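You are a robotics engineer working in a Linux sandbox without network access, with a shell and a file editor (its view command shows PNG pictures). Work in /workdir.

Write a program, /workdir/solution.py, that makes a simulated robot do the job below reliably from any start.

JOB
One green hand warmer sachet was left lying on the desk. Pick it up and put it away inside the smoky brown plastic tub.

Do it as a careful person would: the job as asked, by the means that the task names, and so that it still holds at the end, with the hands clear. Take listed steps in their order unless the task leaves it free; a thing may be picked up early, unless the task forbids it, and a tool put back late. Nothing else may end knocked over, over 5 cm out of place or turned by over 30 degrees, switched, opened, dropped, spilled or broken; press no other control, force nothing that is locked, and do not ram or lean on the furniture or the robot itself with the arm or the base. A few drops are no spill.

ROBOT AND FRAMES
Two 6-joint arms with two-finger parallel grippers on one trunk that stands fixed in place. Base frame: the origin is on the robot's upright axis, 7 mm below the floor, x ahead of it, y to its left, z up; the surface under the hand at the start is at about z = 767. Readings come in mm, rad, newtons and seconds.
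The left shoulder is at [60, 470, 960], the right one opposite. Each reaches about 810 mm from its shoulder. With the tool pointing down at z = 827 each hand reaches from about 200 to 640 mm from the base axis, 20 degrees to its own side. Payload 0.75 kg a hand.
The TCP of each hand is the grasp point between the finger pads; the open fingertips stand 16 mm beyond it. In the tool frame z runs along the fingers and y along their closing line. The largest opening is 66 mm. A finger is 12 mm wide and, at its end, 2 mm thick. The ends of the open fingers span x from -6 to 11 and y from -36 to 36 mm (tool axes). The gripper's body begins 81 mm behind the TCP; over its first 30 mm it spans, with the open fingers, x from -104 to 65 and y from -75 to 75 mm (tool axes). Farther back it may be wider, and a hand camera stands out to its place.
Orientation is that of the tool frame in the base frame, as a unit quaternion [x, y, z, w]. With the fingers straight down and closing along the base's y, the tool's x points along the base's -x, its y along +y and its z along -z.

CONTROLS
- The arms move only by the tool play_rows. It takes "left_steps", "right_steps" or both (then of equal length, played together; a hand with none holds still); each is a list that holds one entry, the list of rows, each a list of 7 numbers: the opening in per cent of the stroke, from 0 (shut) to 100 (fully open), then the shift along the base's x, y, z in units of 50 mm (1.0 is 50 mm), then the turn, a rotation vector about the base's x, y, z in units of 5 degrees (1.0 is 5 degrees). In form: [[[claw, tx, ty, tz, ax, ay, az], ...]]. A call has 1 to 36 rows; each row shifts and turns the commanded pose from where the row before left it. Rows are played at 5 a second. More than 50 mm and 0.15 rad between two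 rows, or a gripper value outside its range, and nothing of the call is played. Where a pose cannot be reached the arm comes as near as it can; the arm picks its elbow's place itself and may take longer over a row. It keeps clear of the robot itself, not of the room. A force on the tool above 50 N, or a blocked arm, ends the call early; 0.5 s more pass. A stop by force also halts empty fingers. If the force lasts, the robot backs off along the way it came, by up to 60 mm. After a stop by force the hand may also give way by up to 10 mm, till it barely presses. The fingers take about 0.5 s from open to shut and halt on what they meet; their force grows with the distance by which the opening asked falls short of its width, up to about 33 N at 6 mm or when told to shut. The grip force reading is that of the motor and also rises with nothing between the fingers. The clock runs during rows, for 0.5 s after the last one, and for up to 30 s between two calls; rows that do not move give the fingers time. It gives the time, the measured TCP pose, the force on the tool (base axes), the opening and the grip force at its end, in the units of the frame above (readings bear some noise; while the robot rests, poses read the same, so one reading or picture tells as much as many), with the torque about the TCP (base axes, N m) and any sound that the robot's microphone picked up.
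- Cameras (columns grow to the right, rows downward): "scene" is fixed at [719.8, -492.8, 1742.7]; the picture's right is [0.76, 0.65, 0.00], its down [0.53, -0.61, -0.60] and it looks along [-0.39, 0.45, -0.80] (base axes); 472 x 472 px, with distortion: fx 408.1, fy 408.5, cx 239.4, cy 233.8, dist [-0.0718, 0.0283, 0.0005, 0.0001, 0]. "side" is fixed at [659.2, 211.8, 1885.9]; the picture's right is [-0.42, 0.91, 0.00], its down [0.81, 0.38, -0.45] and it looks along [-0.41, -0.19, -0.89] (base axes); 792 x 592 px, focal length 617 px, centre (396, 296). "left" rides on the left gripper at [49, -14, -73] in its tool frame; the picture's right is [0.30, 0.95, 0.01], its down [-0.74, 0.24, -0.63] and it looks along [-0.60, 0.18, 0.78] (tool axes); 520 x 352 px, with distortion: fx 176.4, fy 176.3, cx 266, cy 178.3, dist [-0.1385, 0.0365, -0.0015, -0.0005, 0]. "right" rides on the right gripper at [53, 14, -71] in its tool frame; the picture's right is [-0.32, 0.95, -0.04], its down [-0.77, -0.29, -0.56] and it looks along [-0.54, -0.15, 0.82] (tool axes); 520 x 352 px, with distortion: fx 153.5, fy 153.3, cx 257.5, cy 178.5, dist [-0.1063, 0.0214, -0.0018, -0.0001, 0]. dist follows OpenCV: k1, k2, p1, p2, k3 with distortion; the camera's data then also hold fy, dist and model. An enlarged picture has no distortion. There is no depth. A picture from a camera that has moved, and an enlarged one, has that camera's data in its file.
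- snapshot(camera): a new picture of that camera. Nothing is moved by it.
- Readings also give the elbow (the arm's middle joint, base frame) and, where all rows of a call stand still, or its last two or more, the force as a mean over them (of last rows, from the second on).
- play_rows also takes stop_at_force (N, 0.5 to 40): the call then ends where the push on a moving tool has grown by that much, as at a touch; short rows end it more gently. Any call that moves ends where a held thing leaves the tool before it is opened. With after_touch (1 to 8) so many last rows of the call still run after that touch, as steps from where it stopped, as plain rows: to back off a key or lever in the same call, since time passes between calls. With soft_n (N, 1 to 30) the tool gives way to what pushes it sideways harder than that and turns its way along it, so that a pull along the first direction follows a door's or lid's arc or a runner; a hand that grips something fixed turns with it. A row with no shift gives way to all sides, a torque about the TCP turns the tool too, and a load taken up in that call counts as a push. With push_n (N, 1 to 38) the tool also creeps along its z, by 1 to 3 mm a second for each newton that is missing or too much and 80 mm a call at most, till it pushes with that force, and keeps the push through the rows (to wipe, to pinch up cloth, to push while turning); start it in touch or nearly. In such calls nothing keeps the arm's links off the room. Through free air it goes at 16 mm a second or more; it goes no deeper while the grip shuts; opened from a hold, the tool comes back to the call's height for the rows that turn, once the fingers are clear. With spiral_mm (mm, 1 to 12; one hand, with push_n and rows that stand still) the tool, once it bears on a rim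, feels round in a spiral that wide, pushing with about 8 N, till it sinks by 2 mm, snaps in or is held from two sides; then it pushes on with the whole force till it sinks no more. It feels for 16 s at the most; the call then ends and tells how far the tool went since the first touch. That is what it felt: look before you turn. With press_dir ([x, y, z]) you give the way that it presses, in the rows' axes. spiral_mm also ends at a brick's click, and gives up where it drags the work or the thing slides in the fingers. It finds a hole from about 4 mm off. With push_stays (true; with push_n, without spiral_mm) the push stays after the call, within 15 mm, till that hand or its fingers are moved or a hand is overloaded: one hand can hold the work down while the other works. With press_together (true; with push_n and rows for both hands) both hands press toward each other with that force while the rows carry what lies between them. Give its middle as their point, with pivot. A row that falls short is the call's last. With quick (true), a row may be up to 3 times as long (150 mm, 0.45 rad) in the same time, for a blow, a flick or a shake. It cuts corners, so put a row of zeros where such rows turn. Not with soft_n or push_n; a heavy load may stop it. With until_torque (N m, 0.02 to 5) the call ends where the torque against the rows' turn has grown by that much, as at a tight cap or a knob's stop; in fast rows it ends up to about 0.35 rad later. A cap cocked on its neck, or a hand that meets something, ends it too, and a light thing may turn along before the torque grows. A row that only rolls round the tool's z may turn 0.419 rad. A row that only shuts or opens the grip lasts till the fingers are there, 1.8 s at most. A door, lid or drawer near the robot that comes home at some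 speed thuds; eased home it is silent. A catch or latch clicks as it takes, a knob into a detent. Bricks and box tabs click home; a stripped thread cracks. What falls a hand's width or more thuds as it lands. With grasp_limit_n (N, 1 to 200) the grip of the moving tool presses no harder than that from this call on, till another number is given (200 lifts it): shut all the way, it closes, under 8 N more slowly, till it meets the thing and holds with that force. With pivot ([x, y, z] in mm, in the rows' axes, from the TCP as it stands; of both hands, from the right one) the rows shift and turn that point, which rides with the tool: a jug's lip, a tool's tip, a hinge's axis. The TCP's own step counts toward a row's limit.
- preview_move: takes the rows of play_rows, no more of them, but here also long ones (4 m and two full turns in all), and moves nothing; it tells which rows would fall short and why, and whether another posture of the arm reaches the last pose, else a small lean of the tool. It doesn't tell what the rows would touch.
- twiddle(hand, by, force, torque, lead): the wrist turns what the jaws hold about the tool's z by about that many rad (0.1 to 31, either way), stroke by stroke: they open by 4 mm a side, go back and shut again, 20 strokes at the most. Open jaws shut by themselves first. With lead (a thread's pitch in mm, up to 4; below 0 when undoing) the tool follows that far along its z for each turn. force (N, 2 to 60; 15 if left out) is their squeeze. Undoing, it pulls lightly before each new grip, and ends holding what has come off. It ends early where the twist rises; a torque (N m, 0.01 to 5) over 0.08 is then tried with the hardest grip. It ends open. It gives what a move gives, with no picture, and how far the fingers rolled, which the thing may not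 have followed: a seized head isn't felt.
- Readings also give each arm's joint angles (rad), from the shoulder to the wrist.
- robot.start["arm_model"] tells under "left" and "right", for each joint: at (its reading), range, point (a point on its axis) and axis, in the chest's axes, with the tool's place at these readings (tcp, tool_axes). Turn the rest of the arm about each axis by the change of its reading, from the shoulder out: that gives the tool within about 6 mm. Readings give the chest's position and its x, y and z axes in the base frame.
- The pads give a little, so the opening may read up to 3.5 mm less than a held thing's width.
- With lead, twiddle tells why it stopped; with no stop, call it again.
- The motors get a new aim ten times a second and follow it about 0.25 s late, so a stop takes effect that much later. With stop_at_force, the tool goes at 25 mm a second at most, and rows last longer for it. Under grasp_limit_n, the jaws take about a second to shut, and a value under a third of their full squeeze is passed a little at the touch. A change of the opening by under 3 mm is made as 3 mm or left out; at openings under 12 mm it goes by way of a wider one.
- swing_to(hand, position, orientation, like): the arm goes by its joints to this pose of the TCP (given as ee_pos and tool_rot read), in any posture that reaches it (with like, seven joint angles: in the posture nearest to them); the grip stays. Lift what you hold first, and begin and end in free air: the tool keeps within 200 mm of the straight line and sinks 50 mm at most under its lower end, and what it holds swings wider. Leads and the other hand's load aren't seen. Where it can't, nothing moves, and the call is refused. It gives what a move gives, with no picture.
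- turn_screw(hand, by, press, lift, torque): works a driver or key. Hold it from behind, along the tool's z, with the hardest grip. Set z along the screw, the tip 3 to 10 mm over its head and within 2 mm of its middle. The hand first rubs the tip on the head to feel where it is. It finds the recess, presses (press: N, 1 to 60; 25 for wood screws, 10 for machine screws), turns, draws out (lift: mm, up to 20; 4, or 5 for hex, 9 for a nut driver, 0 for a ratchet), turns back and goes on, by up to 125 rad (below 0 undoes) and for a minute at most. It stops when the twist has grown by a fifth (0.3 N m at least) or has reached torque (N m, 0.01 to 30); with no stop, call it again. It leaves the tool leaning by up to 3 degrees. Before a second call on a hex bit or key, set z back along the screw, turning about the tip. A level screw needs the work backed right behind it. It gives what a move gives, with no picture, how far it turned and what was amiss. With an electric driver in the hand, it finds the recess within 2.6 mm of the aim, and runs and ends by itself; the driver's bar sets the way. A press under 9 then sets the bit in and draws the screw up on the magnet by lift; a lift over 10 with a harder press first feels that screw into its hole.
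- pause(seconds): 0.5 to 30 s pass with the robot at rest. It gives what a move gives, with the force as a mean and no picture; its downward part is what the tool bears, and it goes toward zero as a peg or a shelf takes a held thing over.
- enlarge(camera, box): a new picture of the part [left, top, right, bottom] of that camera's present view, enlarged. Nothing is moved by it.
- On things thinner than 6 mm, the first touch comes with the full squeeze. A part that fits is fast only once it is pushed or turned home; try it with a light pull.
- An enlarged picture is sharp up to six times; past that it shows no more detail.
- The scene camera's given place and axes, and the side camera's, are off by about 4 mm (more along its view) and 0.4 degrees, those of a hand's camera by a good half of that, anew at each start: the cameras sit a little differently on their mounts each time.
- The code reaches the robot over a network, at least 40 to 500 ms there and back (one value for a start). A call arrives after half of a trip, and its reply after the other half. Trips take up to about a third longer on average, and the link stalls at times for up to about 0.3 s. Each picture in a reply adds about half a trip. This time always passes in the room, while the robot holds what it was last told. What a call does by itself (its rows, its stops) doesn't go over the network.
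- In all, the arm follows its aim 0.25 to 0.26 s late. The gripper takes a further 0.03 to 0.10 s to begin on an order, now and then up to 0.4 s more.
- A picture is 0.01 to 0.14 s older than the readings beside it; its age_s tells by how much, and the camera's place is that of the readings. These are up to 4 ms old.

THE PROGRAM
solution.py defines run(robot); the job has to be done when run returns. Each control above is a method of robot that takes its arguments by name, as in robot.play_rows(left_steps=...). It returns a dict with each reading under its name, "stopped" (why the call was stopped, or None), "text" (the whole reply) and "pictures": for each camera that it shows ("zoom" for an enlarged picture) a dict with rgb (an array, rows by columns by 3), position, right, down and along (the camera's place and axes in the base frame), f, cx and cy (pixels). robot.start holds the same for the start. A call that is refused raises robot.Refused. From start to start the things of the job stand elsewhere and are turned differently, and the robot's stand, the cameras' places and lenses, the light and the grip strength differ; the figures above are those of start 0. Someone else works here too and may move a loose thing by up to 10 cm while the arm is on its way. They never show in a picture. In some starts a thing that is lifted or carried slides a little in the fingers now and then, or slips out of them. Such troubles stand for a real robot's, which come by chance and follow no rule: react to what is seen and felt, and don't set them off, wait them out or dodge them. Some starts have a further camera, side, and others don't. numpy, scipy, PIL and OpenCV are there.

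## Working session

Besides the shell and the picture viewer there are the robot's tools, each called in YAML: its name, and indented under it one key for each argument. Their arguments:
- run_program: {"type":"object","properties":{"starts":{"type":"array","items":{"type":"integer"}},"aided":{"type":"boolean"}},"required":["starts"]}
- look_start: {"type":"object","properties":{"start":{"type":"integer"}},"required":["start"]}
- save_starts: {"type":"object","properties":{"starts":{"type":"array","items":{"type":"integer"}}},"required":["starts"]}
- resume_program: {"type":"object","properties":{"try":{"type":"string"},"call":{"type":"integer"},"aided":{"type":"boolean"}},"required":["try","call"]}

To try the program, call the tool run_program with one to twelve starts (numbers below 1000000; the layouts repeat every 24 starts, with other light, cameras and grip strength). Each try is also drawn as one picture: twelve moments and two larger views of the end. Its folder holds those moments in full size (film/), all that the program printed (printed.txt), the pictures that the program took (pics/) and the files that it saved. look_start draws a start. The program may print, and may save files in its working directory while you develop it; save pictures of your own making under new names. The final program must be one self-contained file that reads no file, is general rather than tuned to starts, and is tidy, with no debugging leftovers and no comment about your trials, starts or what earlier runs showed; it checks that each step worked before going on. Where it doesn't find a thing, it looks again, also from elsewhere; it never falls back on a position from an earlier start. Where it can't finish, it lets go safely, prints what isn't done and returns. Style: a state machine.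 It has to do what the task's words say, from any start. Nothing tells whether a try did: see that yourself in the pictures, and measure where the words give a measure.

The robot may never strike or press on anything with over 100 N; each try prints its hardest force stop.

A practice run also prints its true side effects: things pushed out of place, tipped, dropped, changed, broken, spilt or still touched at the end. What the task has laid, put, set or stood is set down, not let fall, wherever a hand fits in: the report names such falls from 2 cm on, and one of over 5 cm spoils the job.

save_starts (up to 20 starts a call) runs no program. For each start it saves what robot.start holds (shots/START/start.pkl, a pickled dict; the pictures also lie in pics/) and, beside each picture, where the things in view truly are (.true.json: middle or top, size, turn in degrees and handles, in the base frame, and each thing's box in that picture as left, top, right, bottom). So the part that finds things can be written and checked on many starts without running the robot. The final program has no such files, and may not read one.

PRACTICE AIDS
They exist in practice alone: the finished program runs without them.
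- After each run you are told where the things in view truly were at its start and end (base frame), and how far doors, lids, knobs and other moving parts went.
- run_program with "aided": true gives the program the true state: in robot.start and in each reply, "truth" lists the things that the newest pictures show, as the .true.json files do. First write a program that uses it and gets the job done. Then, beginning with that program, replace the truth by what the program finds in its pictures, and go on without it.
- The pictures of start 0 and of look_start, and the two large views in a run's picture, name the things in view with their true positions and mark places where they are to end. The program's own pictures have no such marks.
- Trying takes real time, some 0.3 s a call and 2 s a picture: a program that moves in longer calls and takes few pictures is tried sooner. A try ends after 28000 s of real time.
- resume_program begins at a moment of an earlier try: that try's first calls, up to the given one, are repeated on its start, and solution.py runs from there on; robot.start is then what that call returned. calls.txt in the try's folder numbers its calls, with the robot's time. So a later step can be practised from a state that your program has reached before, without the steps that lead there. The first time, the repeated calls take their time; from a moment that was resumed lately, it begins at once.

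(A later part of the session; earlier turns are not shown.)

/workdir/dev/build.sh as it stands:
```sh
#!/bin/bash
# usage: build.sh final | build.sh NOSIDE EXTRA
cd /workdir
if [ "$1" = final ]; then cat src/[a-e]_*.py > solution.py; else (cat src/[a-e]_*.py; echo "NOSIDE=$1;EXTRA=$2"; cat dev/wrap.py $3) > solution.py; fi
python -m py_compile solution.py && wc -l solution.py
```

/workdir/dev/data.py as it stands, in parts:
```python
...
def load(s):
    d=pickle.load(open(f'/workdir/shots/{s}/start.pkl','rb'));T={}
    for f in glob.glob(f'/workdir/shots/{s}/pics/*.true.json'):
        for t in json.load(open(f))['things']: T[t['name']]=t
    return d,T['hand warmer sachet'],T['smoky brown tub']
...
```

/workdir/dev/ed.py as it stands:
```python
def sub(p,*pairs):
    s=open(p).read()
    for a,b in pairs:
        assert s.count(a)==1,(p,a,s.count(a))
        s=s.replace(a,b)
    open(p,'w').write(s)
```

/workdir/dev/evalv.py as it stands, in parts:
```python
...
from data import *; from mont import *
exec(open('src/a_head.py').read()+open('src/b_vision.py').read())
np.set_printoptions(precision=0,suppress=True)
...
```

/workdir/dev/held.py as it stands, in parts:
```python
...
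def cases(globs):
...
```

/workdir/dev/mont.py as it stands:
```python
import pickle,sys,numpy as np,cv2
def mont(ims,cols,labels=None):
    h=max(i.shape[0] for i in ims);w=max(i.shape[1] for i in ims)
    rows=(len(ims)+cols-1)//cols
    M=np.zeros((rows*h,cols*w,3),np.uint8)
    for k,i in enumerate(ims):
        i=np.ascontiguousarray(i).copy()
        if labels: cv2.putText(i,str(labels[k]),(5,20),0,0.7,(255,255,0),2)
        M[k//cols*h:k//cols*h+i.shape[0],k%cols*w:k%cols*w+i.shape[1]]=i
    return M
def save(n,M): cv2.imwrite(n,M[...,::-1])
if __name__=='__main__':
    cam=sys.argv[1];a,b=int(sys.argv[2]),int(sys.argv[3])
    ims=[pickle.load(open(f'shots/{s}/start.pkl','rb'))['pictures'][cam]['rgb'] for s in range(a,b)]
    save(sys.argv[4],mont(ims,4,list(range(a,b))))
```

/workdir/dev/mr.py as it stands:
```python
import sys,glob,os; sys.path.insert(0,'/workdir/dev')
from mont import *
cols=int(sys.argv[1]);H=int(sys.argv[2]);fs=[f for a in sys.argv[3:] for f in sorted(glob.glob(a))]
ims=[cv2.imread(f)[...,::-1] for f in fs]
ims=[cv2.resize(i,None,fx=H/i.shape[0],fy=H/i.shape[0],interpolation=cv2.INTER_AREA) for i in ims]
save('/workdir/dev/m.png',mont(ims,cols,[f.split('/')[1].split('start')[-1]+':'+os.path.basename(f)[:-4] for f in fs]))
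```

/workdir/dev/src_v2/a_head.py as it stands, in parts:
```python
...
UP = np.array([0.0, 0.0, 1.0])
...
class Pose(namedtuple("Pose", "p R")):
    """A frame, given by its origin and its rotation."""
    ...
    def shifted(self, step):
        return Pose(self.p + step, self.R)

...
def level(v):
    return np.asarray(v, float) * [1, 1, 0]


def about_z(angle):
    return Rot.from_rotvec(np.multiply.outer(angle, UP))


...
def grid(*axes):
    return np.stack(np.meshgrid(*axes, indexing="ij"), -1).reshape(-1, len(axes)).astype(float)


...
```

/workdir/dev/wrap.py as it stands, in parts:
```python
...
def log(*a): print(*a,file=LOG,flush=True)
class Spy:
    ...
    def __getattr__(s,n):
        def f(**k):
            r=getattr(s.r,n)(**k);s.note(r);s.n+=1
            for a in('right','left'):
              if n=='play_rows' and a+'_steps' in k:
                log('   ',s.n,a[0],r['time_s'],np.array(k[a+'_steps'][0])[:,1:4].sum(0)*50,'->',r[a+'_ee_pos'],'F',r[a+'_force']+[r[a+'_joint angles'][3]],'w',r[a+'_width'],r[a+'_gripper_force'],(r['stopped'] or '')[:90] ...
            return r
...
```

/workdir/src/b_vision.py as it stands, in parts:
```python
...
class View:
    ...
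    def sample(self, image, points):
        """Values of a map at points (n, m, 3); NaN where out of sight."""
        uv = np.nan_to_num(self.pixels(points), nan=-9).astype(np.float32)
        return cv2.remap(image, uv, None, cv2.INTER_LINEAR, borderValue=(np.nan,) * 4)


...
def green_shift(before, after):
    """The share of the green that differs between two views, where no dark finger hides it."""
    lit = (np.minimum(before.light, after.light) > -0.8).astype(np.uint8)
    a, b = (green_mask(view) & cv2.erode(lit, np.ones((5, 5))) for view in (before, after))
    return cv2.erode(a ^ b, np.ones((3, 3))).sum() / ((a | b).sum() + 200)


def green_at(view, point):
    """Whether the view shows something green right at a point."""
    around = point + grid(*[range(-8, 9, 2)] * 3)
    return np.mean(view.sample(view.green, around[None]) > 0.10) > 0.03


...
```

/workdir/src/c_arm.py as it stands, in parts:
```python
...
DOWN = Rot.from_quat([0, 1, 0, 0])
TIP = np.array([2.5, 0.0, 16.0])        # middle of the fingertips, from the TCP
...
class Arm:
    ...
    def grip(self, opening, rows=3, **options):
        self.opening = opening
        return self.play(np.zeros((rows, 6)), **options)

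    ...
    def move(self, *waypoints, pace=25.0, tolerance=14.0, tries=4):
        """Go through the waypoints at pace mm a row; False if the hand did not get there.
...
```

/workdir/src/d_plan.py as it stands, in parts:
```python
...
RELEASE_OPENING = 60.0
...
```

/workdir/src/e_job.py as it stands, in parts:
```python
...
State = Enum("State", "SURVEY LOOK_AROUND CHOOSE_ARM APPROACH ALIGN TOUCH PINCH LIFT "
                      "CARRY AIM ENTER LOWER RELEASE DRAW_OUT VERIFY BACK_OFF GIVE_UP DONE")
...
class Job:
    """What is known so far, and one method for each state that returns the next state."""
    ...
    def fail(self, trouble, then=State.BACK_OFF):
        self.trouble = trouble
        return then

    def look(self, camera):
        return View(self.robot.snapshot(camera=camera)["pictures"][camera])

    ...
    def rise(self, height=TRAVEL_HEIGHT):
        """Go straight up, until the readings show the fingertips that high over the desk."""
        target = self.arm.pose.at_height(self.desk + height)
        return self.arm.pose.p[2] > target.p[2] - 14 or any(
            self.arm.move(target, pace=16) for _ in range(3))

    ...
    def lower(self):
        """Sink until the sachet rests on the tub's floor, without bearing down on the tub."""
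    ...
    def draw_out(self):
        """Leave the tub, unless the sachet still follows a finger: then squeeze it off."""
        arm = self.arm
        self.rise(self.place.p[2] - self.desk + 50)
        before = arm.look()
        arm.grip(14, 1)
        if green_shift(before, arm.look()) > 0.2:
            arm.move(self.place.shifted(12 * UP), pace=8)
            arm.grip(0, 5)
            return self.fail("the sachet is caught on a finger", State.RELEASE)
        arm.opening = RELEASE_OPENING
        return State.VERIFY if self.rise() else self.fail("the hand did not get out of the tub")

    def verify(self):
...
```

```bash
cd /workdir; sed -i "s/(r\['stopped'\] or '')\[:90\]/('HELD!' if 'held thing' in (r['stopped'] or '') else (r['stopped'] or '')[:90])/" dev/wrap.py; cat > dev/lg <<'E'
#!/bin/bash
sed 's/ F \[[^]]*\]//; s/ T \[.*//; s/stopped in row.*the held.*now the/!/' | grep -v -e '  moved' -e '  tub ' | dev/sq ${1:-130}
E
sed -n '/^PINCH/,/^BACK/p' runs/048_start415/log.txt | dev/lg | head -62
```

```text
PINCH
 16 r 24.1 [0. 0. 0.] -> [538.5 -70.8 774.2] w 10.5 5 ! S [543 -62 766]
 17 r 25.2 [0. 0. 0.] -> [538.8 -70 774.8] w 12.7 0.7 ! S [543 -62 766]
LIFT
 18 r 28.6 [-1.6 -1.3 204.6] -> [540.9 -68.3 961.2] w 8.7 0 S [534 -72 764]
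 19 r 29.7 [-3.7 -3. 18.2] -> [538.9 -69.8 980.2] w 8.7 0.1 S [534 -72 764]
CARRY
 23 r 34.9 [-177.6 102.4 3. ] -> [362.5 31 994.5] w 8.7 0.1 S [534 -72 764]
 25 r 37 [0. 0. 0.] -> [361.9 31.1 994.2] w 0 23.4 S [534 -72 764]
 FAIL the sachet slipped out of the fingers
 place [-6. -0. 35.8] [29.7 0. -0. 0. ] desk 757 tubz 757
BACK_OFF
PINCH
 48 r 69.8 [0. 0. 0.] -> [536.3 -80.1 773.7] w 11.2 4.1 ! S [538 -70 770]
 49 r 72 [0. 0. 0.] -> [539.9 -76.7 772.4] w 8.1 5.4 ! S [542 -68 769]
LIFT
 50 r 75.4 [-1.9 -1.6 205.1] -> [542.2 -75.8 955.2] w 7.8 4.5 S [546 -64 947]
 51 r 76.5 [-4.2 -2.5 22.3] -> [540.5 -76.6 984.2] w 6.8 1.1 S [545 -65 977]
CARRY
 56 r 86.2 [-180.2 109.7 -2.8] -> [359.9 29.5 989.5] w 6.8 0.9 S [354 34 974]
 place [-6. -0. 33.] [29.9 0. -0. 0. ] desk 755 tubz 755
AIM
 SIGHT 58 True 0.45 [-4.5 6.8 -0.8] yaw 3.5 skew [0.4 2.1 -0. ] abs [351.3 46.1 754.5]
 60 r 89.8 [-6.7 15.5 -86.2] -> [352.2 44.2 920.5] w 6.8 1.8 S [346 48 905]
 61 r 91.1 [1. 0.8 -17.2] -> [352 46.5 904.3] w 6.8 1.8 S [346 51 889]
 place [0. 0. 33.] [29.9 4. 4. -0. ] desk 755 tubz 754
ENTER
 SIGHT 63 True 0.22 [2.4 2.4 1.4] yaw 1 skew [-0. -0.8 -0. ] abs [353.7 48.5 755.9]
 65 r 94.3 [3.9 1.7 -49.7] -> [354.9 47.7 852.9] w 6.8 1.5 S [348 51 838]
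 place [0. 0. 33.] [30.7 4. 2.6 -0. ] desk 755 tubz 756
 tail [-45.1 -46.1 22.9 -0.1] lowest 58.708253036196425
LOWER
 68 r 96.9 [1.3 1.1 -48. ] -> [355.8 47.1 805.8] w 7.1 1.8 S [348 52 793]
 AT [-0.8 1.5 33.9] over desk 35
 tail [-0.2 -42.2 23.8 25.8] lowest 8.708253036196425
RELEASE
 69 r 98 [0. 0. 0.] -> [356 47.4 806] w 12.1 1.2 S [348 51 793]
 70 r 99.6 [0. 0. 0.] -> [356 47.4 806] w 20.5 1.8 S [348 51 791]
 71 r 100.7 [0. 0. 0.] -> [356 47.4 806] w 33.8 0.1 S [347 53 792]
 72 r 101.7 [0. 0. 0.] -> [356 47.4 806] w 45.9 0.2 S [346 55 791]
 73 r 102.8 [0. 0. 0.] -> [356 47.4 806] w 59.8 0 S [343 61 792]
DRAW_OUT
 74 r 104.4 [-0.2 -0.4 48.9] -> [355.6 44.8 827.9] w 59.8 0.2 S [343 59 813]
 75 r 105.7 [0.2 2.2 27. ] -> [356.3 47.7 854.6] w 59.8 0.2 S [344 62 840]
 77 r 107.1 [0. 0. 0.] -> [355.1 47.4 855.8] w 13.9 0.1 S [334 69 768]
 shift 0.53
 79 r 109.2 [1. 1.3 -38.9] -> [359.2 52.8 847.4] w 13.9 0.1 S [334 69 768]
 80 r 110.9 [-3.1 -4.1 -30.5] -> [355.7 47.3 817.1] w 13.9 0 S [334 69 768]
 81 r 112.7 [0. 0. 0.] -> [355.6 46.9 814.8] w 0 23.7 S [334 69 768]
 FAIL the sachet is caught on a finger
RELEASE
 82 r 113.8 [0. 0. 0.] -> [355 46 812.7] w 12.1 0 S [334 69 768]
 83 r 114.8 [0. 0. 0.] -> [355 46 812.7] w 22 0 S [334 69 768]
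 84 r 115.7 [0. 0. 0.] -> [355 46 812.7] w 34.1 0 S [334 69 768]
 85 r 116.7 [0. 0. 0.] -> [355 46 812.7] w 45.9 0.1 S [334 69 768]
 86 r 117.8 [0. 0. 0.] -> [355 46 812.7] w 60.1 0.1 S [334 69 768]
DRAW_OUT
 87 r 119.2 [-0.2 -0.3 42.2] -> [352.2 41.9 825.3] w 60.1 0.1 S [334 69 768]
 88 r 120.5 [2.6 3.8 29.6] -> [356.5 47.8 854.5] w 60.1 0 S [334 69 768]
 90 r 122 [0. 0. 0.] -> [356.2 48.7 858.3] w 13.9 0.1 S [334 69 768]
 shift 0.05
 92 r 124.6 [-1.6 -2.8 122.9] -> [358.1 51.3 979.3] w 59.5 0 S [334 69 768]
```

```bash
cd /workdir; for s in 412 413 417; do echo == $s; awk '/^[A-Z_]+$/{st=$0} / T \[/{t=$0; sub(/.* T /,"",t); if(p&&t!=p){print st; print prev; print}; p=t; prev=$0} /SIGHT|place|AT /{print}' runs/048_start$s/log.txt | sed 's/stopped in row.*the held.*now the/!/' | dev/sq 170; done
```

```text
== 412
 place [-0. -6. 36.8] [48.6 0. -0. 0. ] desk 756 tubz 756
 SIGHT 37 True 0.49 [1.5 5.5 -2.8] yaw 0.7 skew [-2.9 1.7 0. ] abs [430. -46.7 753.4]
 place [0. -6. 33.] [48.6 0. -0. 0. ] desk 756 tubz 753
 SIGHT 42 True 0.33 [-1.2 1.8 0.3] yaw 1 skew [-0. 1. 0.] abs [428.8 -44.9 753.7]
 place [-0. -6. 33.] [48.6 0. -0. 0. ] desk 756 tubz 754
 AT [0.4 -7.6 37.3] over desk 35
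DRAW_OUT
 54 r 65.7 [0. 0. 0.] -> [432.2 -38.9 801.4] F [-4.6 -4.5 4.3 1.004] w 60 0 S [409 -43 785] T [432 -48 818]
 55 r 67.3 [0. -0. 51.4] -> [426.8 -45.4 823.3] F [1.2 0.5 -8.4 0.963] w 60 0.1 S [406 -52 797] T [429 -55 818]
== 413
 place [0. 0. 26.2] [-58.7 0. -0. 0. ] desk 767 tubz 767
 SIGHT 26 True 0.49 [-4.4 -2.1 -2.4] yaw -0.7 skew [2.4 0.1 -0. ] abs [412.6 -26.5 764.4]
AIM
 24 r 41.9 [-0.6 2.4 -17.6] -> [414 -25.9 984.3] F [17.8 22.3 8 0.771] w 7.8 1.7 S [404 -15 945] T [418 -29 830]
 29 r 47.3 [-0.2 -2.1 -69.4] -> [413.8 -31.8 932.1] F [-4.5 -5.6 2.6 0.67] w 7.6 1.1 S [404 -29 891] T [415 -27 830]
 place [0. -0. 33.] [-58.7 0. -0. 0. ] desk 767 tubz 764
 SIGHT 32 True 0.28 [1.5 -3.4 1.3] yaw 1.3 skew [-0.1 -0.4 -0. ] abs [414.1 -29.8 765.7]
 place [0. -0. 33.] [-58. 1.5 1.5 -0. ] desk 767 tubz 766
LOWER
 35 r 53.8 [2.3 -3.1 -49.2] -> [415.7 -29.4 868.6] F [4 6.5 5.2 0.78] w 7.6 1.2 S [407 -28 826] T [415 -27 830]
 39 r 58.2 [0.2 -2.3 -54. ] -> [413.1 -33.2 809.1] F [-10.7 -11.6 2 0.869] w 7.6 1.2 S [396 -39 784] T [401 -27 830]
 AT [-1.2 1.2 29.2] over desk 28
== 417
 place [0. -6. 34.8] [-44.1 0. -0. 0. ] desk 758 tubz 758
 SIGHT 30 True 0.47 [4.8 9.5 -1.5] yaw -3.2 skew [1.9 -1.3 -0. ] abs [398.8 156.5 756.7]
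 place [0. -0. 33.] [-44.1 4. -0. 0. ] desk 758 tubz 757
 SIGHT 35 True 0.29 [0.8 -1.1 -0.4] yaw 0.5 skew [0.8 0.6 0. ] abs [399.6 155.4 756.2]
 place [-0. -0. 33.] [-44.1 4. -0. 0. ] desk 758 tubz 756
LOWER
 38 l 47.1 [1.5 -2. -55.4] -> [402 154.9 861.1] F [3.3 -3 5.9 1.508] w 8.4 1.7 S [395 161 838] T [401 149 819]
 42 l 50.4 [-0.4 -1.6 -55.9] -> [402.1 151.4 808.1] F [2.5 -1.8 9.8 1.541] w 8.4 1.8 S [404 161 793] T [436 165 819]
 AT [-0.7 -2. 35.9] over desk 34
RELEASE
 43 l 51.8 [0. 0. 0.] -> [402.3 150.9 807.9] F [4.3 -5.5 9.4 1.543] w 10.4 2.5 S [405 160 792] T [436 165 819]
 44 l 53 [0. 0. 0.] -> [402.3 150.6 807.5] F [4.5 -6.1 9.9 1.543] w 19.7 0.4 S [405 158 789] T [436 164 819]
RELEASE
 45 l 53.9 [0. 0. 0.] -> [401.9 150.4 807.4] F [6.2 -6.4 8.2 1.543] w 33.9 0.5 S [406 158 788] T [436 164 819]
 46 l 55 [0. 0. 0.] -> [401.9 150.3 807.4] F [3.5 -4.2 9.5 1.543] w 45.8 0.1 S [404 154 770] T [435 164 819]
DRAW_OUT
 47 l 56.1 [0. 0. 0.] -> [401.3 150.3 807.1] F [5.6 -6.3 8.7 1.545] w 60 0.1 S [404 154 770] T [435 164 819]
 48 l 57.8 [0. 0. 48.1] -> [393.9 157.4 827.9] F [-2.9 1.4 -9.2 1.527] w 60 0 S [401 157 770] T [432 168 819]
```

```bash
cd /workdir; cat dev/moves.py | head -20; ls runs/048_start417/pics/*.png | sed 's/.*pics.//' | tr '\n' ' '; echo; ls runs/048_start413/pics/*.png | sed 's/.*pics.//' | tr '\n' ' '; sed -n '/^CARRY/,/^RELEASE/p' runs/048_start413/log.txt | sed 's/stopped in row.*the held.*now the/!/'| dev/sq 170; sed -n '/^LOWER/,/^RELEASE/p' runs/048_start417/log.txt | dev/sq 170
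```

```text
import sys,re,glob,numpy as np
for d in sorted(glob.glob(sys.argv[1])):
    try: L=open(d+'/log.txt').read().split('\n')
    except: continue
    S=T=None;st=None
    for l in L:
        if re.match('[A-Z_]+$',l): st=l
        m=re.search(r'(\d+) [lr] ([\d.]+) .*-> \[(.*?)\].* S \[(.*?)\] T \[(.*?)\]',l)
        if m:
            s,t=(np.array(eval('['+m.group(i)+']')) for i in(4,5));p=np.array(m.group(3).split(','),float)
            if S is not None and (np.linalg.norm(t-T)>5 or (st in('APPROACH','ALIGN','CHOOSE_ARM','TOUCH') and np.linalg.norm(s-S)>8)):
                print(d[5:],st,m.group(1),'t',m.group(2),'dS',(s-S).astype(int),'dT',(t-T).astype(int),'tcp-S %d>%d'%(np.linalg.norm(P-S),np.linalg.norm(p-S)),'tcp-T %d>%d'%(np.linalg.norm(P-T),np.linalg.norm(p-T)))
            S,T,P=s,t,p
000_left.png 000_right.png 000_scene.png 000_side.png 001_scene.png 002_side.png 006_left.png 007_scene.png 008_side.png 010_left.png 011_scene.png 012_side.png 014_left.png 015_scene.png 016_side.png 021_left.png 027_left.png 028_scene.png 029_side.png 033_left.png 034_left.png 035_scene.png 036_side.png 038_left.png 039_left.png 040_scene.png 041_side.png 043_left.png 044_scene.png 045_side.png 056_left.png 058_left.png 062_left.png 
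000_left.png 000_right.png 000_scene.png 000_side.png 001_scene.png 002_side.png 006_right.png 008_scene.png 009_side.png 011_right.png 012_scene.png 013_side.png 018_right.png 024_right.png 025_scene.png 026_side.png 030_right.png 031_right.png 032_scene.png 033_side.png 036_right.png 038_right.png 039_scene.png 040_side.png 042_right.png 043_scene.png 044_side.png 057_right.png 059_right.png 063_right.png CARRY
 moved False 0.44/0.33[0 0] 0.59/0.40[0 0]
 23 r 40.6 [-191.4 116.8 0.7] -> [417.2 -31.1 1010] F [-4 -6.4 -3 0.684] w 7.8 1.8 S [409 -21 971] T [418 -29 830]
 24 r 41.9 [-0.6 2.4 -17.6] -> [414 -25.9 984.3] F [17.8 22.3 8 0.771] w 7.8 1.7 S [404 -15 945] T [418 -29 830]
 place [0. 0. 26.2] [-58.7 0. -0. 0. ] desk 767 tubz 767
AIM
 SIGHT 26 True 0.49 [-4.4 -2.1 -2.4] yaw -0.7 skew [2.4 0.1 -0. ] abs [412.6 -26.5 764.4]
 moved False 0.60/0.46[0 0] 0.46/0.25[7 0] 0.47/0.25[0 0]
 29 r 47.3 [-0.2 -2.1 -69.4] -> [413.8 -31.8 932.1] F [-4.5 -5.6 2.6 0.67] w 7.6 1.1 S [404 -29 891] T [415 -27 830]
 30 r 48.8 [0. 3.8 -17.3] -> [413.6 -28.6 912.9] F [-15.1 -19.8 -3.1 0.632] w 7.6 1.4 S [403 -27 872] T [415 -27 830]
 place [0. -0. 33.] [-58.7 0. -0. 0. ] desk 767 tubz 764
ENTER
 SIGHT 32 True 0.28 [1.5 -3.4 1.3] yaw 1.3 skew [-0.1 -0.4 -0. ] abs [414.1 -29.8 765.7]
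 moved False 0.54/0.44[-7 0] 0.39/0.21[0 0] 0.28/0.18[0 0]
 35 r 53.8 [2.3 -3.1 -49.2] -> [415.7 -29.4 868.6] F [4 6.5 5.2 0.78] w 7.6 1.2 S [407 -28 826] T [415 -27 830]
 place [0. -0. 33.] [-58. 1.5 1.5 -0. ] desk 767 tubz 766
 tail [13.6 6.6 65.6 77.6] lowest 8.239604178031982
LOWER
 moved False 0.48/0.38[-7 0] 0.34/0.15[0 0]
 39 r 58.2 [0.2 -2.3 -54. ] -> [413.1 -33.2 809.1] F [-10.7 -11.6 2 0.869] w 7.6 1.2 S [396 -39 784] T [401 -27 830]
 40 r 59.5 [2.8 1.5 5.5] -> [414.3 -31.7 810.8] F [-17.2 -20.2 -0.7 0.862] w 7.6 1.4 S [397 -38 785] T [401 -27 830]
 AT [-1.2 1.2 29.2] over desk 28
 tail [-1.2 6.8 13.8 15.8] lowest 12.239604178031982
RELEASE
LOWER
 moved False 0.34/0.30[0 0] 0.58/0.29[0 0]
 42 l 50.4 [-0.4 -1.6 -55.9] -> [402.1 151.4 808.1] F [2.5 -1.8 9.8 1.541] w 8.4 1.8 S [404 161 793] T [436 165 819]
 AT [-0.7 -2. 35.9] over desk 34
 tail [18.1 28.1 -6.9 -46.9] lowest 5.82540634107329
RELEASE
```

View /workdir/runs/048_start417/film.png

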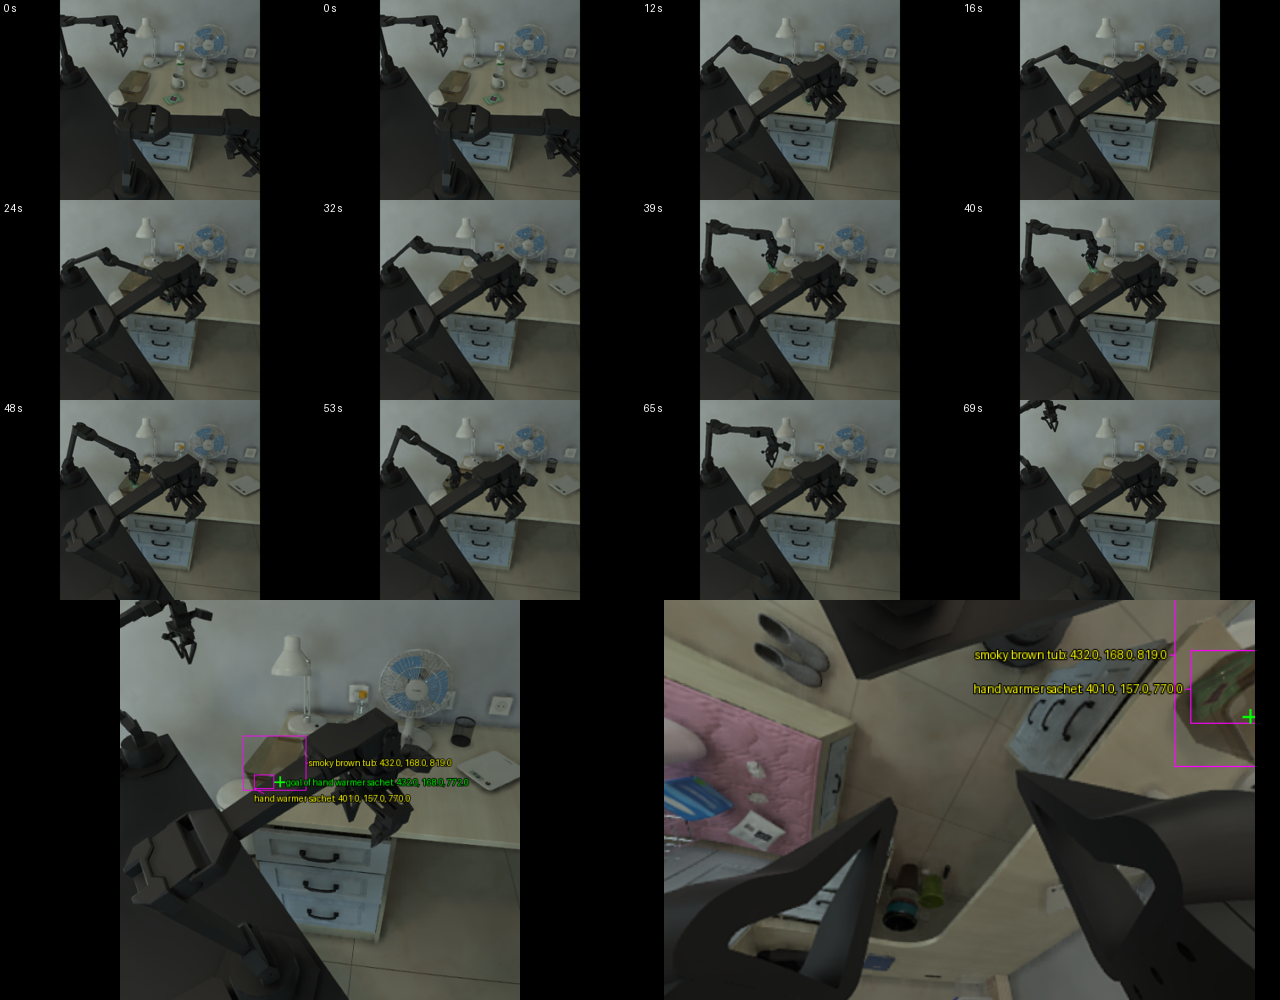

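```bash
cd /workdir; for g in '01[2-9]*' '02[0-9]*' '030*' '048*'; do python dev/moves.py "runs/$g" | grep -v 'dT \[0 0 0\]' | sed 's/start//; s/dS \[[^]]*\] //; s/tcp-S [0-9>]* //' | dev/sq; done; python dev/mr.py 3 400 runs/048_start417/pics/043_left.png runs/048_start417/pics/045_side.png runs/048_start417/pics/056_left.png runs/048_start413/pics/042_right.png runs/048_start413/pics/044_side.png runs/048_start413/pics/057_right.png
```

```text
012_7 ENTER 30 t 46.8 dT [-4 -4 0] tcp-T 103>46
014_106 LOWER 50 t 61.5 dT [3 -15 3] tcp-T 33>41
014_106 BACK_OFF 51 t 64.9 dT [-20 -13 -4] tcp-T 42>113
014_107 RELEASE 37 t 50.6 dT [13 2 0] tcp-T 33>33
014_116 LOWER 114 t 125.2 dT [2 -13 0] tcp-T 41>12
015_135 LOWER 34 t 48.5 dT [-3 6 0] tcp-T 38>25
015_136 LOWER 48 t 67.8 dT [26 6 1] tcp-T 49>39
015_140 ALIGN 8 t 17.3 dT [25 -25 5] tcp-T 179>210
015_140 ENTER 71 t 139.8 dT [37 -56 0] tcp-T 92>74
015_140 ENTER 72 t 141.8 dT [30 -45 0] tcp-T 96>45
015_140 BACK_OFF 76 t 147.2 dT [3 -5 0] tcp-T 118>197
015_140 LOWER 94 t 178.1 dT [-3 7 0] tcp-T 115>112
017_146 LOWER 32 t 49.4 dT [7 2 0] tcp-T 48>41
018_127 LOWER 37 t 65 dT [-22 3 0] tcp-T 36>15
019_173 LOWER 26 t 50.3 dT [10 -1 0] tcp-T 39>15
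048_412 DRAW_OUT 55 t 67.3 dT [-3 -7 0] tcp-T 18>7
048_413 LOWER 39 t 58.2 dT [-14 0 0] tcp-T 38>21
048_417 LOWER 42 t 50.4 dT [35 16 0] tcp-T 42>11
```

View /workdir/dev/m.png

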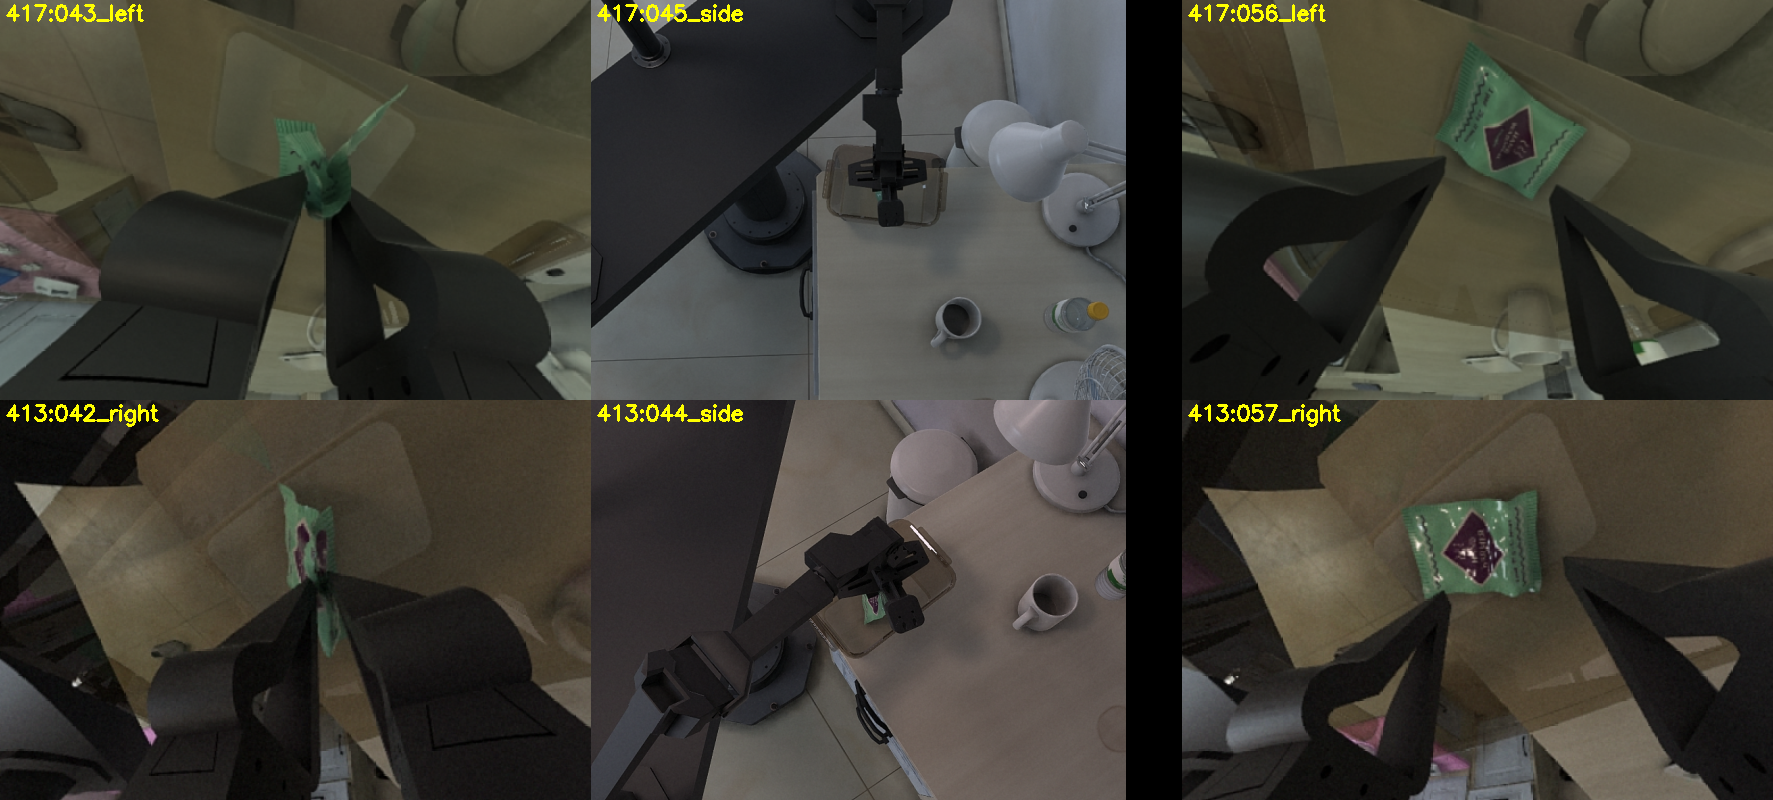

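```bash
cd /workdir; cat > dev/tails.py <<'E'
import sys,re,glob,numpy as np
O=[]
for f in sorted(sum((glob.glob(g+'/log.txt') for g in sys.argv[1:]),[])):
    t=open(f).read();i=t.rfind('\nLOWER\n')
    if i<0: continue
    j=t.find('\nRELEASE\n',i);k=t.find('\nDRAW_OUT\n',i)
    a=re.findall(r'tail \[(.*?)\]',t[:i]);b=re.findall(r'tail \[(.*?)\] lowest (\S+)',t[i:j]);h=re.findall(r'over desk (\d+)',t[i:j])
    if not(a and b and h) or k<0: continue
    g=lambda s,key:np.array(eval(re.findall(key+r' (\[.*?\])',s)[-1]))
    T=[g(t[:n],' T') for n in(i,j,k)];S=[g(t[:n],' S') for n in(i,j,k)]+[g(t,' S')];P=[g(t[:n],'->') for n in(i,j)]
    tail=max(map(float,a[-1].split()))
    O.append((tail-int(h[0])+6,'%s tail %d h %s over %d dT %d,%d dS %d c %d,%d'%(f.split('/')[1].replace('start',''),tail,h[0],tail-int(h[0])+6,np.linalg.norm(T[1]-T[0]),np.linalg.norm(T[2]-T[1]),np.linalg.norm(S[1]-P[1]-S[0]+P[0]),S[1][2]-S[3][2],S[2][2]-S[3][2])))
for o in sorted(O): print(o[1])
E
python dev/tails.py 'runs/0[1-3]*' 'runs/048*'
```

```text
030_313 tail 35 h 64 over -22 dT 0,1 dS 2 c 51,30
048_415 tail 22 h 35 over -6 dT 0,0 dS 2 c 25,24
030_319 tail 26 h 34 over -2 dT 0,0 dS 3 c 16,0
030_321 tail 29 h 35 over 0 dT 0,0 dS 1 c 24,20
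048_409 tail 52 h 55 over 3 dT 0,0 dS 0 c 36,0
030_315 tail 34 h 36 over 4 dT 0,0 dS 14 c 20,10
048_414 tail 31 h 32 over 5 dT 0,0 dS 10 c 15,0
030_314 tail 38 h 37 over 7 dT 0,0 dS 8 c 16,23
048_412 tail 37 h 35 over 8 dT 0,0 dS 10 c 8,7
048_419 tail 39 h 34 over 11 dT 0,0 dS 2 c 20,0
030_316 tail 43 h 32 over 17 dT 0,0 dS 10 c 14,0
048_416 tail 34 h 23 over 17 dT 0,0 dS 20 c 9,0
030_312 tail 42 h 31 over 17 dT 0,0 dS 5 c 16,0
048_417 tail 46 h 34 over 18 dT 38,1 dS 12 c 23,0
048_411 tail 54 h 41 over 19 dT 0,0 dS 7 c 25,0
048_410 tail 48 h 33 over 21 dT 0,0 dS 6 c 19,1
048_418 tail 55 h 39 over 22 dT 0,0 dS 6 c 21,0
048_408 tail 47 h 30 over 23 dT 0,0 dS 7 c 19,0
030_317 tail 51 h 29 over 28 dT 0,0 dS 7 c 8,11
030_318 tail 60 h 33 over 33 dT 0,0 dS 9 c 16,0
030_320 tail 60 h 28 over 38 dT 2,0 dS 15 c 17,11
048_413 tail 77 h 28 over 55 dT 14,0 dS 20 c 4,0
```

```bash
cd /workdir; cat > dev/held3.py <<'E'
import sys; sys.path.insert(0,'dev')
from held import *
def tips(j,view):
    p0=json.load(open(os.path.dirname(j)+'/000_'+os.path.basename(j).split('_')[1]))
    A0=np.array([p0['right'],p0['down'],p0['along']]);return Rot.from_matrix(view.axes.T@A0)*DOWN
O=[]
for j,v,t,w,h,z in cases(sys.argv[1:]):
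    p=Pose(t+tips(j,v).apply(TIP),tips(j,v));P=(p.p+grid(*[range(-8,9,2)]*3))[None];g=v.sample(v.green,P);l=v.sample(v.light,P)
    O.append((j,h,z,*[np.mean((g>a)&(l>b)) for a,b in((.1,-9),(.15,-9),(.2,-9),(.15,-1.4))]))
for h in(1,0):
    A=np.array([o[3:] for o in O if o[1]==h]);print(h,len(A));print(np.percentile(A,[0,2,10,25,50,60,75,100],axis=0).round(3).T)
for o in O:
    if not o[1] and '048' in o[0]: print(o[0][5:],np.round(o[2:],2))
E
python dev/held3.py 'runs/04[4-8]*' 'runs/030*' 'runs/01[4589]*'; sed -n '/^PINCH/,/^CARRY/p' runs/048_start408/log.txt | dev/lg | head -8
```

```text
1 401
[[0.092 0.165 0.284 0.438 0.627 0.69  0.8   1.   ]
 [0.03  0.08  0.173 0.285 0.48  0.528 0.632 1.   ]
 [0.003 0.021 0.099 0.188 0.354 0.413 0.502 0.986]
 [0.007 0.029 0.117 0.189 0.355 0.427 0.539 1.   ]]
0 49
[[0.    0.    0.    0.    0.091 0.141 0.232 0.565]
 [0.    0.    0.    0.    0.    0.073 0.181 0.483]
 [0.    0.    0.    0.    0.    0.047 0.154 0.427]
 [0.    0.    0.    0.    0.    0.067 0.181 0.483]]
048_start408/pics/035_right.json [2.286e+02 1.700e-01 1.300e-01 1.100e-01 1.300e-01]
048_start408/pics/039_right.json [2.381e+02 1.200e-01 8.000e-02 6.000e-02 8.000e-02]
048_start408/pics/040_right.json [2.381e+02 1.700e-01 9.000e-02 6.000e-02 9.000e-02]
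048_start408/pics/044_right.json [1.551e+02 1.000e-01 0.000e+00 0.000e+00 0.000e+00]
048_start408/pics/045_right.json [1.551e+02 9.000e-02 1.000e-02 0.000e+00 0.000e+00]
048_start408/pics/049_right.json [102.3    0.16   0.     0.     0.  ]
048_start408/pics/091_right.json [228.7   0.    0.    0.    0. ]
048_start408/pics/093_right.json [229.2   0.    0.    0.    0. ]
048_start415/pics/024_right.json [223.2    0.31   0.27   0.24   0.27]
048_start415/pics/028_right.json [237.5   0.    0.    0.    0. ]
048_start415/pics/031_right.json [237.2   0.    0.    0.    0. ]
PINCH
 26 r 34 [0. 0. 0.] -> [433.5 -413 786.3] w 10.5 1 S [439 -417 775]
 27 r 35.4 [0. 0. 0.] -> [430.9 -413.9 786.4] w 7.5 0.2 S [439 -416 775]
LIFT
 28 r 38.9 [0. 0. 206.9] -> [430 -414.7 975.9] w 8.4 0.2 S [426 -416 774]
 29 r 39.9 [0.9 0.8 17.4] -> [431.3 -413.5 994.6] w 8.4 0 S [426 -416 774]
CARRY
PINCH
```

```bash
cd /workdir; python - <<'E'
import sys; sys.path.insert(0,'dev')
from ed import sub
sub('src/b_vision.py',('around[None]) > 0.10) > 0.03','around[None]) > 0.14) > 0.02'))
sub('src/e_job.py',('''        """Leave the tub, unless the sachet still follows a finger: then squeeze it off."""
        arm = self.arm
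        self.rise(self.place.p[2] - self.desk + 50)
        before = arm.look()
        arm.grip(14, 1)
        if green_shift(before, arm.look()) > 0.2:
            arm.move(self.place.shifted(12 * UP), pace=8)
            arm.grip(0, 5)
            return self.fail("the sachet is caught on a finger", State.RELEASE)
        arm.opening = RELEASE_OPENING
''','''        """Leave the tub, unless the sachet still follows a finger: then squeeze it off."""
        arm = self.arm
        low = self.place.shifted(10 * (self.visits[State.DRAW_OUT] - 1) * UP)
        for lift, opening in ((0, RELEASE_OPENING / 2), (50, RELEASE_OPENING)):
            self.rise(low.p[2] - self.desk + lift)
            before = arm.look()
            arm.grip(opening, 1)
            if green_shift(before, arm.look()) > 0.2:
                arm.move(low, pace=8)
                arm.grip(0, 5)
                return self.fail("the sachet is caught on a finger", State.RELEASE)
'''))
E
cat > dev/x_snag.py <<'E'
def run(robot):
    job=Job(Spy(robot));arm=job.arm;job.desk=DESK;t=job.robot.T['smoky brown tub']
    job.tub=Pose(level(t['centre'])+DESK*UP,about_z(np.radians(t['yaw'])));job.place=arm.pose;arm.opening=arm.width;job.expected=job.tub.p
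    st=ST
    while st is not State.DONE and len(PATH)<40:
        job.visits[st]+=1;st=getattr(job,st.name.lower())()
    print(*PATH)
E
echo 'DESK=755;ST=State.DRAW_OUT' > dev/v4.py; dev/build.sh 0 0 "dev/x_snag.py dev/v4.py"
```

```text
1051 solution.py
```

resume_program:
  try: "048_start415"
  call: 73
  aided: true

```text
start 415: the program crashed; ended at 103 s after 0 calls; force stops 0; side effects: warmer is still touched; picture: runs/049_start415/film.png
truly, at the start (base frame, mm): hand warmer sachet middle [542.0, -62.0, 762.0], turned -27.0 degrees; smoky brown tub middle [351.0, 49.0, 820.0], turned 135.0 degrees
truly, at the end (base frame, mm): hand warmer sachet middle [343.0, 61.0, 792.0]; smoky brown tub middle [351.0, 49.0, 820.0], turned 135.0 degrees; side unit top drawer middle [570.0, 23.0, 617.0], slid to 0.0 (shut 0.0, open 360.0); mug middle [694.0, 67.0, 806.0], turned -70.0 degrees; side unit middle drawer middle [527.0, -18.0, 427.0], slid to 58.6 (shut 0.0, open 360.0)
truly, parts that move: side unit top drawer slides from 0 (shut) to 360 (open) mm: 0 at the start, 0 to 0 on the way, 0 at the end; desk fan speed dial turns from 0 (shut) to 120 (open) degrees: 0 at the start, 0 to 0 on the way, 0 at the end; side unit middle drawer slides from 0 (shut) to 360 (open) mm: 58.6 at the start, 58.6 to 58.6 on the way, 58.6 at the end; desk fan vanes turns from 0 (shut) to 180 (open) degrees: 0 at the start, 0 to 0 on the way, 0 at the end
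Traceback (most recent call last):
  File "solution.py", line 1045, in run
    job=Job(Spy(robot));arm=job.arm;job.desk=DESK;t=job.robot.T['smoky brown tub']
  File "solution.py", line 674, in __init__
    self.arms = [Arm(robot, side) for side in ("right", "left")]
                 ~~~^^^^^^^^^^^^^
  File "solution.py", line 379, in __init__
    picture = robot.start["pictures"][side]
              ~~~~~~~~~~~~~~~~~~~~~~~^^^^^^
KeyError: 'right'
```

```bash
cd /workdir; cat runs/049*/log.txt | dev/lg | head -40
```

```text
(no output)
```

```bash
cd /workdir; sed -i 's/^    job=Job(Spy(robot));/    robot.start["pictures"]={c:robot.snapshot(camera=c)["pictures"][c] for c in("right","left","scene")}\n    robot.start.setdefault("arm_model",{"right":{"point":[0,[60,-470,0]]},"left":{"point":[0,[60,470,0]]}})\n    job=Job(Spy(robot));/' dev/x_snag.py; dev/build.sh 0 0 "dev/x_snag.py dev/v4.py"
```

```text
1053 solution.py
```

resume_program:
  try: "048_start415"
  call: 73
  aided: true

```text
start 415: the program ran to its end; ended at 138 s after 35 calls; force stops 0; side effects: none; picture: runs/050_start415/film.png
truly, at the start (base frame, mm): hand warmer sachet middle [542.0, -62.0, 762.0], turned -27.0 degrees; smoky brown tub middle [351.0, 49.0, 820.0], turned 135.0 degrees
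truly, at the end (base frame, mm): hand warmer sachet middle [342.0, 62.0, 779.0]; smoky brown tub middle [351.0, 49.0, 820.0], turned 135.0 degrees
truly, parts that move: side unit middle drawer slides from 0 (shut) to 360 (open) mm: 58.6 at the start, 58.6 to 58.6 on the way, 58.6 at the end; side unit top drawer slides from 0 (shut) to 360 (open) mm: 0 at the start, 0 to 0 on the way, 0 at the end
Done: the sachet lies in the tub.
dra 0.49 ! rel dra 0.41 ! rel dra 0.01 0.01 ver
```

```bash
cd /workdir; cat runs/050*/log.txt | dev/lg | head -40
```

```text
DRAW_OUT
 2 r 105.1 [0. 0. 0.] -> [355.9 47.4 805.8] w 29.4 1.5 S [346 56 787]
 shift 0.49
 4 r 106.4 [0.1 -0. 0. ] -> [355.9 47.4 805.8] w 29.4 0.7 S [346 56 787]
 5 r 108.2 [0. 0. 0.] -> [355.9 47.4 805.8] w 1.2 29.6 S [349 50 786]
 FAIL the sachet is caught on a finger
RELEASE
 6 r 109.2 [0. 0. 0.] -> [355.9 47.4 805.8] w 12.4 0 S [348 49 783]
 7 r 110.3 [0. 0. 0.] -> [355.9 47.4 805.9] w 22.3 0 S [346 51 783]
 8 r 111.4 [0. 0. 0.] -> [355.9 47.5 805.9] w 34.4 0 S [344 57 784]
 9 r 112.2 [0. 0. 0.] -> [355.9 47.5 805.9] w 46.2 0.1 S [343 61 785]
 10 r 113.3 [0. 0. 0.] -> [355.9 47.5 805.9] w 60.1 0 S [343 62 786]
DRAW_OUT
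 12 r 114.5 [0. 0. 0.] -> [355.9 47.5 805.9] w 30.4 0.1 S [349 49 787]
 shift 0.41
 14 r 116 [0.1 -0.1 9.9] -> [356.2 47.5 811.7] w 30.1 0 S [348 54 787]
 15 r 117.5 [0. 0. 0.] -> [355.7 46.8 810.2] w 0 21.6 HELD! S [342 63 779]
 FAIL the sachet is caught on a finger
RELEASE
 16 r 118.4 [0. 0. 0.] -> [355.9 47.1 809.7] w 12.1 0 S [342 63 779]
 17 r 119.4 [0. 0. 0.] -> [355.2 46 809.1] w 22 0.1 S [342 63 779]
 18 r 120.3 [0. 0. 0.] -> [355.4 46.4 809.6] w 34.1 0.1 S [342 63 779]
 19 r 121.3 [0. 0. 0.] -> [355.5 46.5 809.6] w 45.9 0 S [342 63 779]
 20 r 122.4 [0. 0. 0.] -> [355.2 46.9 809.4] w 60.1 0 S [342 63 779]
DRAW_OUT
 21 r 123.7 [-0. 0. 16.4] -> [355.1 46.4 817.6] w 60.1 0 S [342 63 779]
 23 r 124.9 [0. 0. 0.] -> [354.9 46.4 817.7] w 30.1 0.1 S [342 63 779]
 shift 0.01
 25 r 126.8 [-0.4 -0.8 58.1] -> [355.2 46.7 867.4] w 30.1 0.1 S [342 62 779]
 27 r 128.1 [0. 0. 0.] -> [355.8 46.3 867.4] w 60.1 0.1 S [342 62 779]
 shift 0.01
 29 r 130.8 [-1.5 -2.6 113.6] -> [356.3 49.3 981.7] w 60.1 0.1 S [342 62 779]
VERIFY
 30 r 132 [-2.3 -5.4 19.1] -> [354 45.1 1002.3] w 60.1 0 S [342 62 779]
 sachet 31 [358.2 60.2 759. ] share 0.95 tips [3.5 25.2]
 32 r 137.5 [-71.6 -515.1 143.6] -> [288 -470.4 1168.6] w 60.1 0 S [342 62 779]
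```

```bash
cd /workdir; dev/build.sh 0 0
```

```text
1043 solution.py
```

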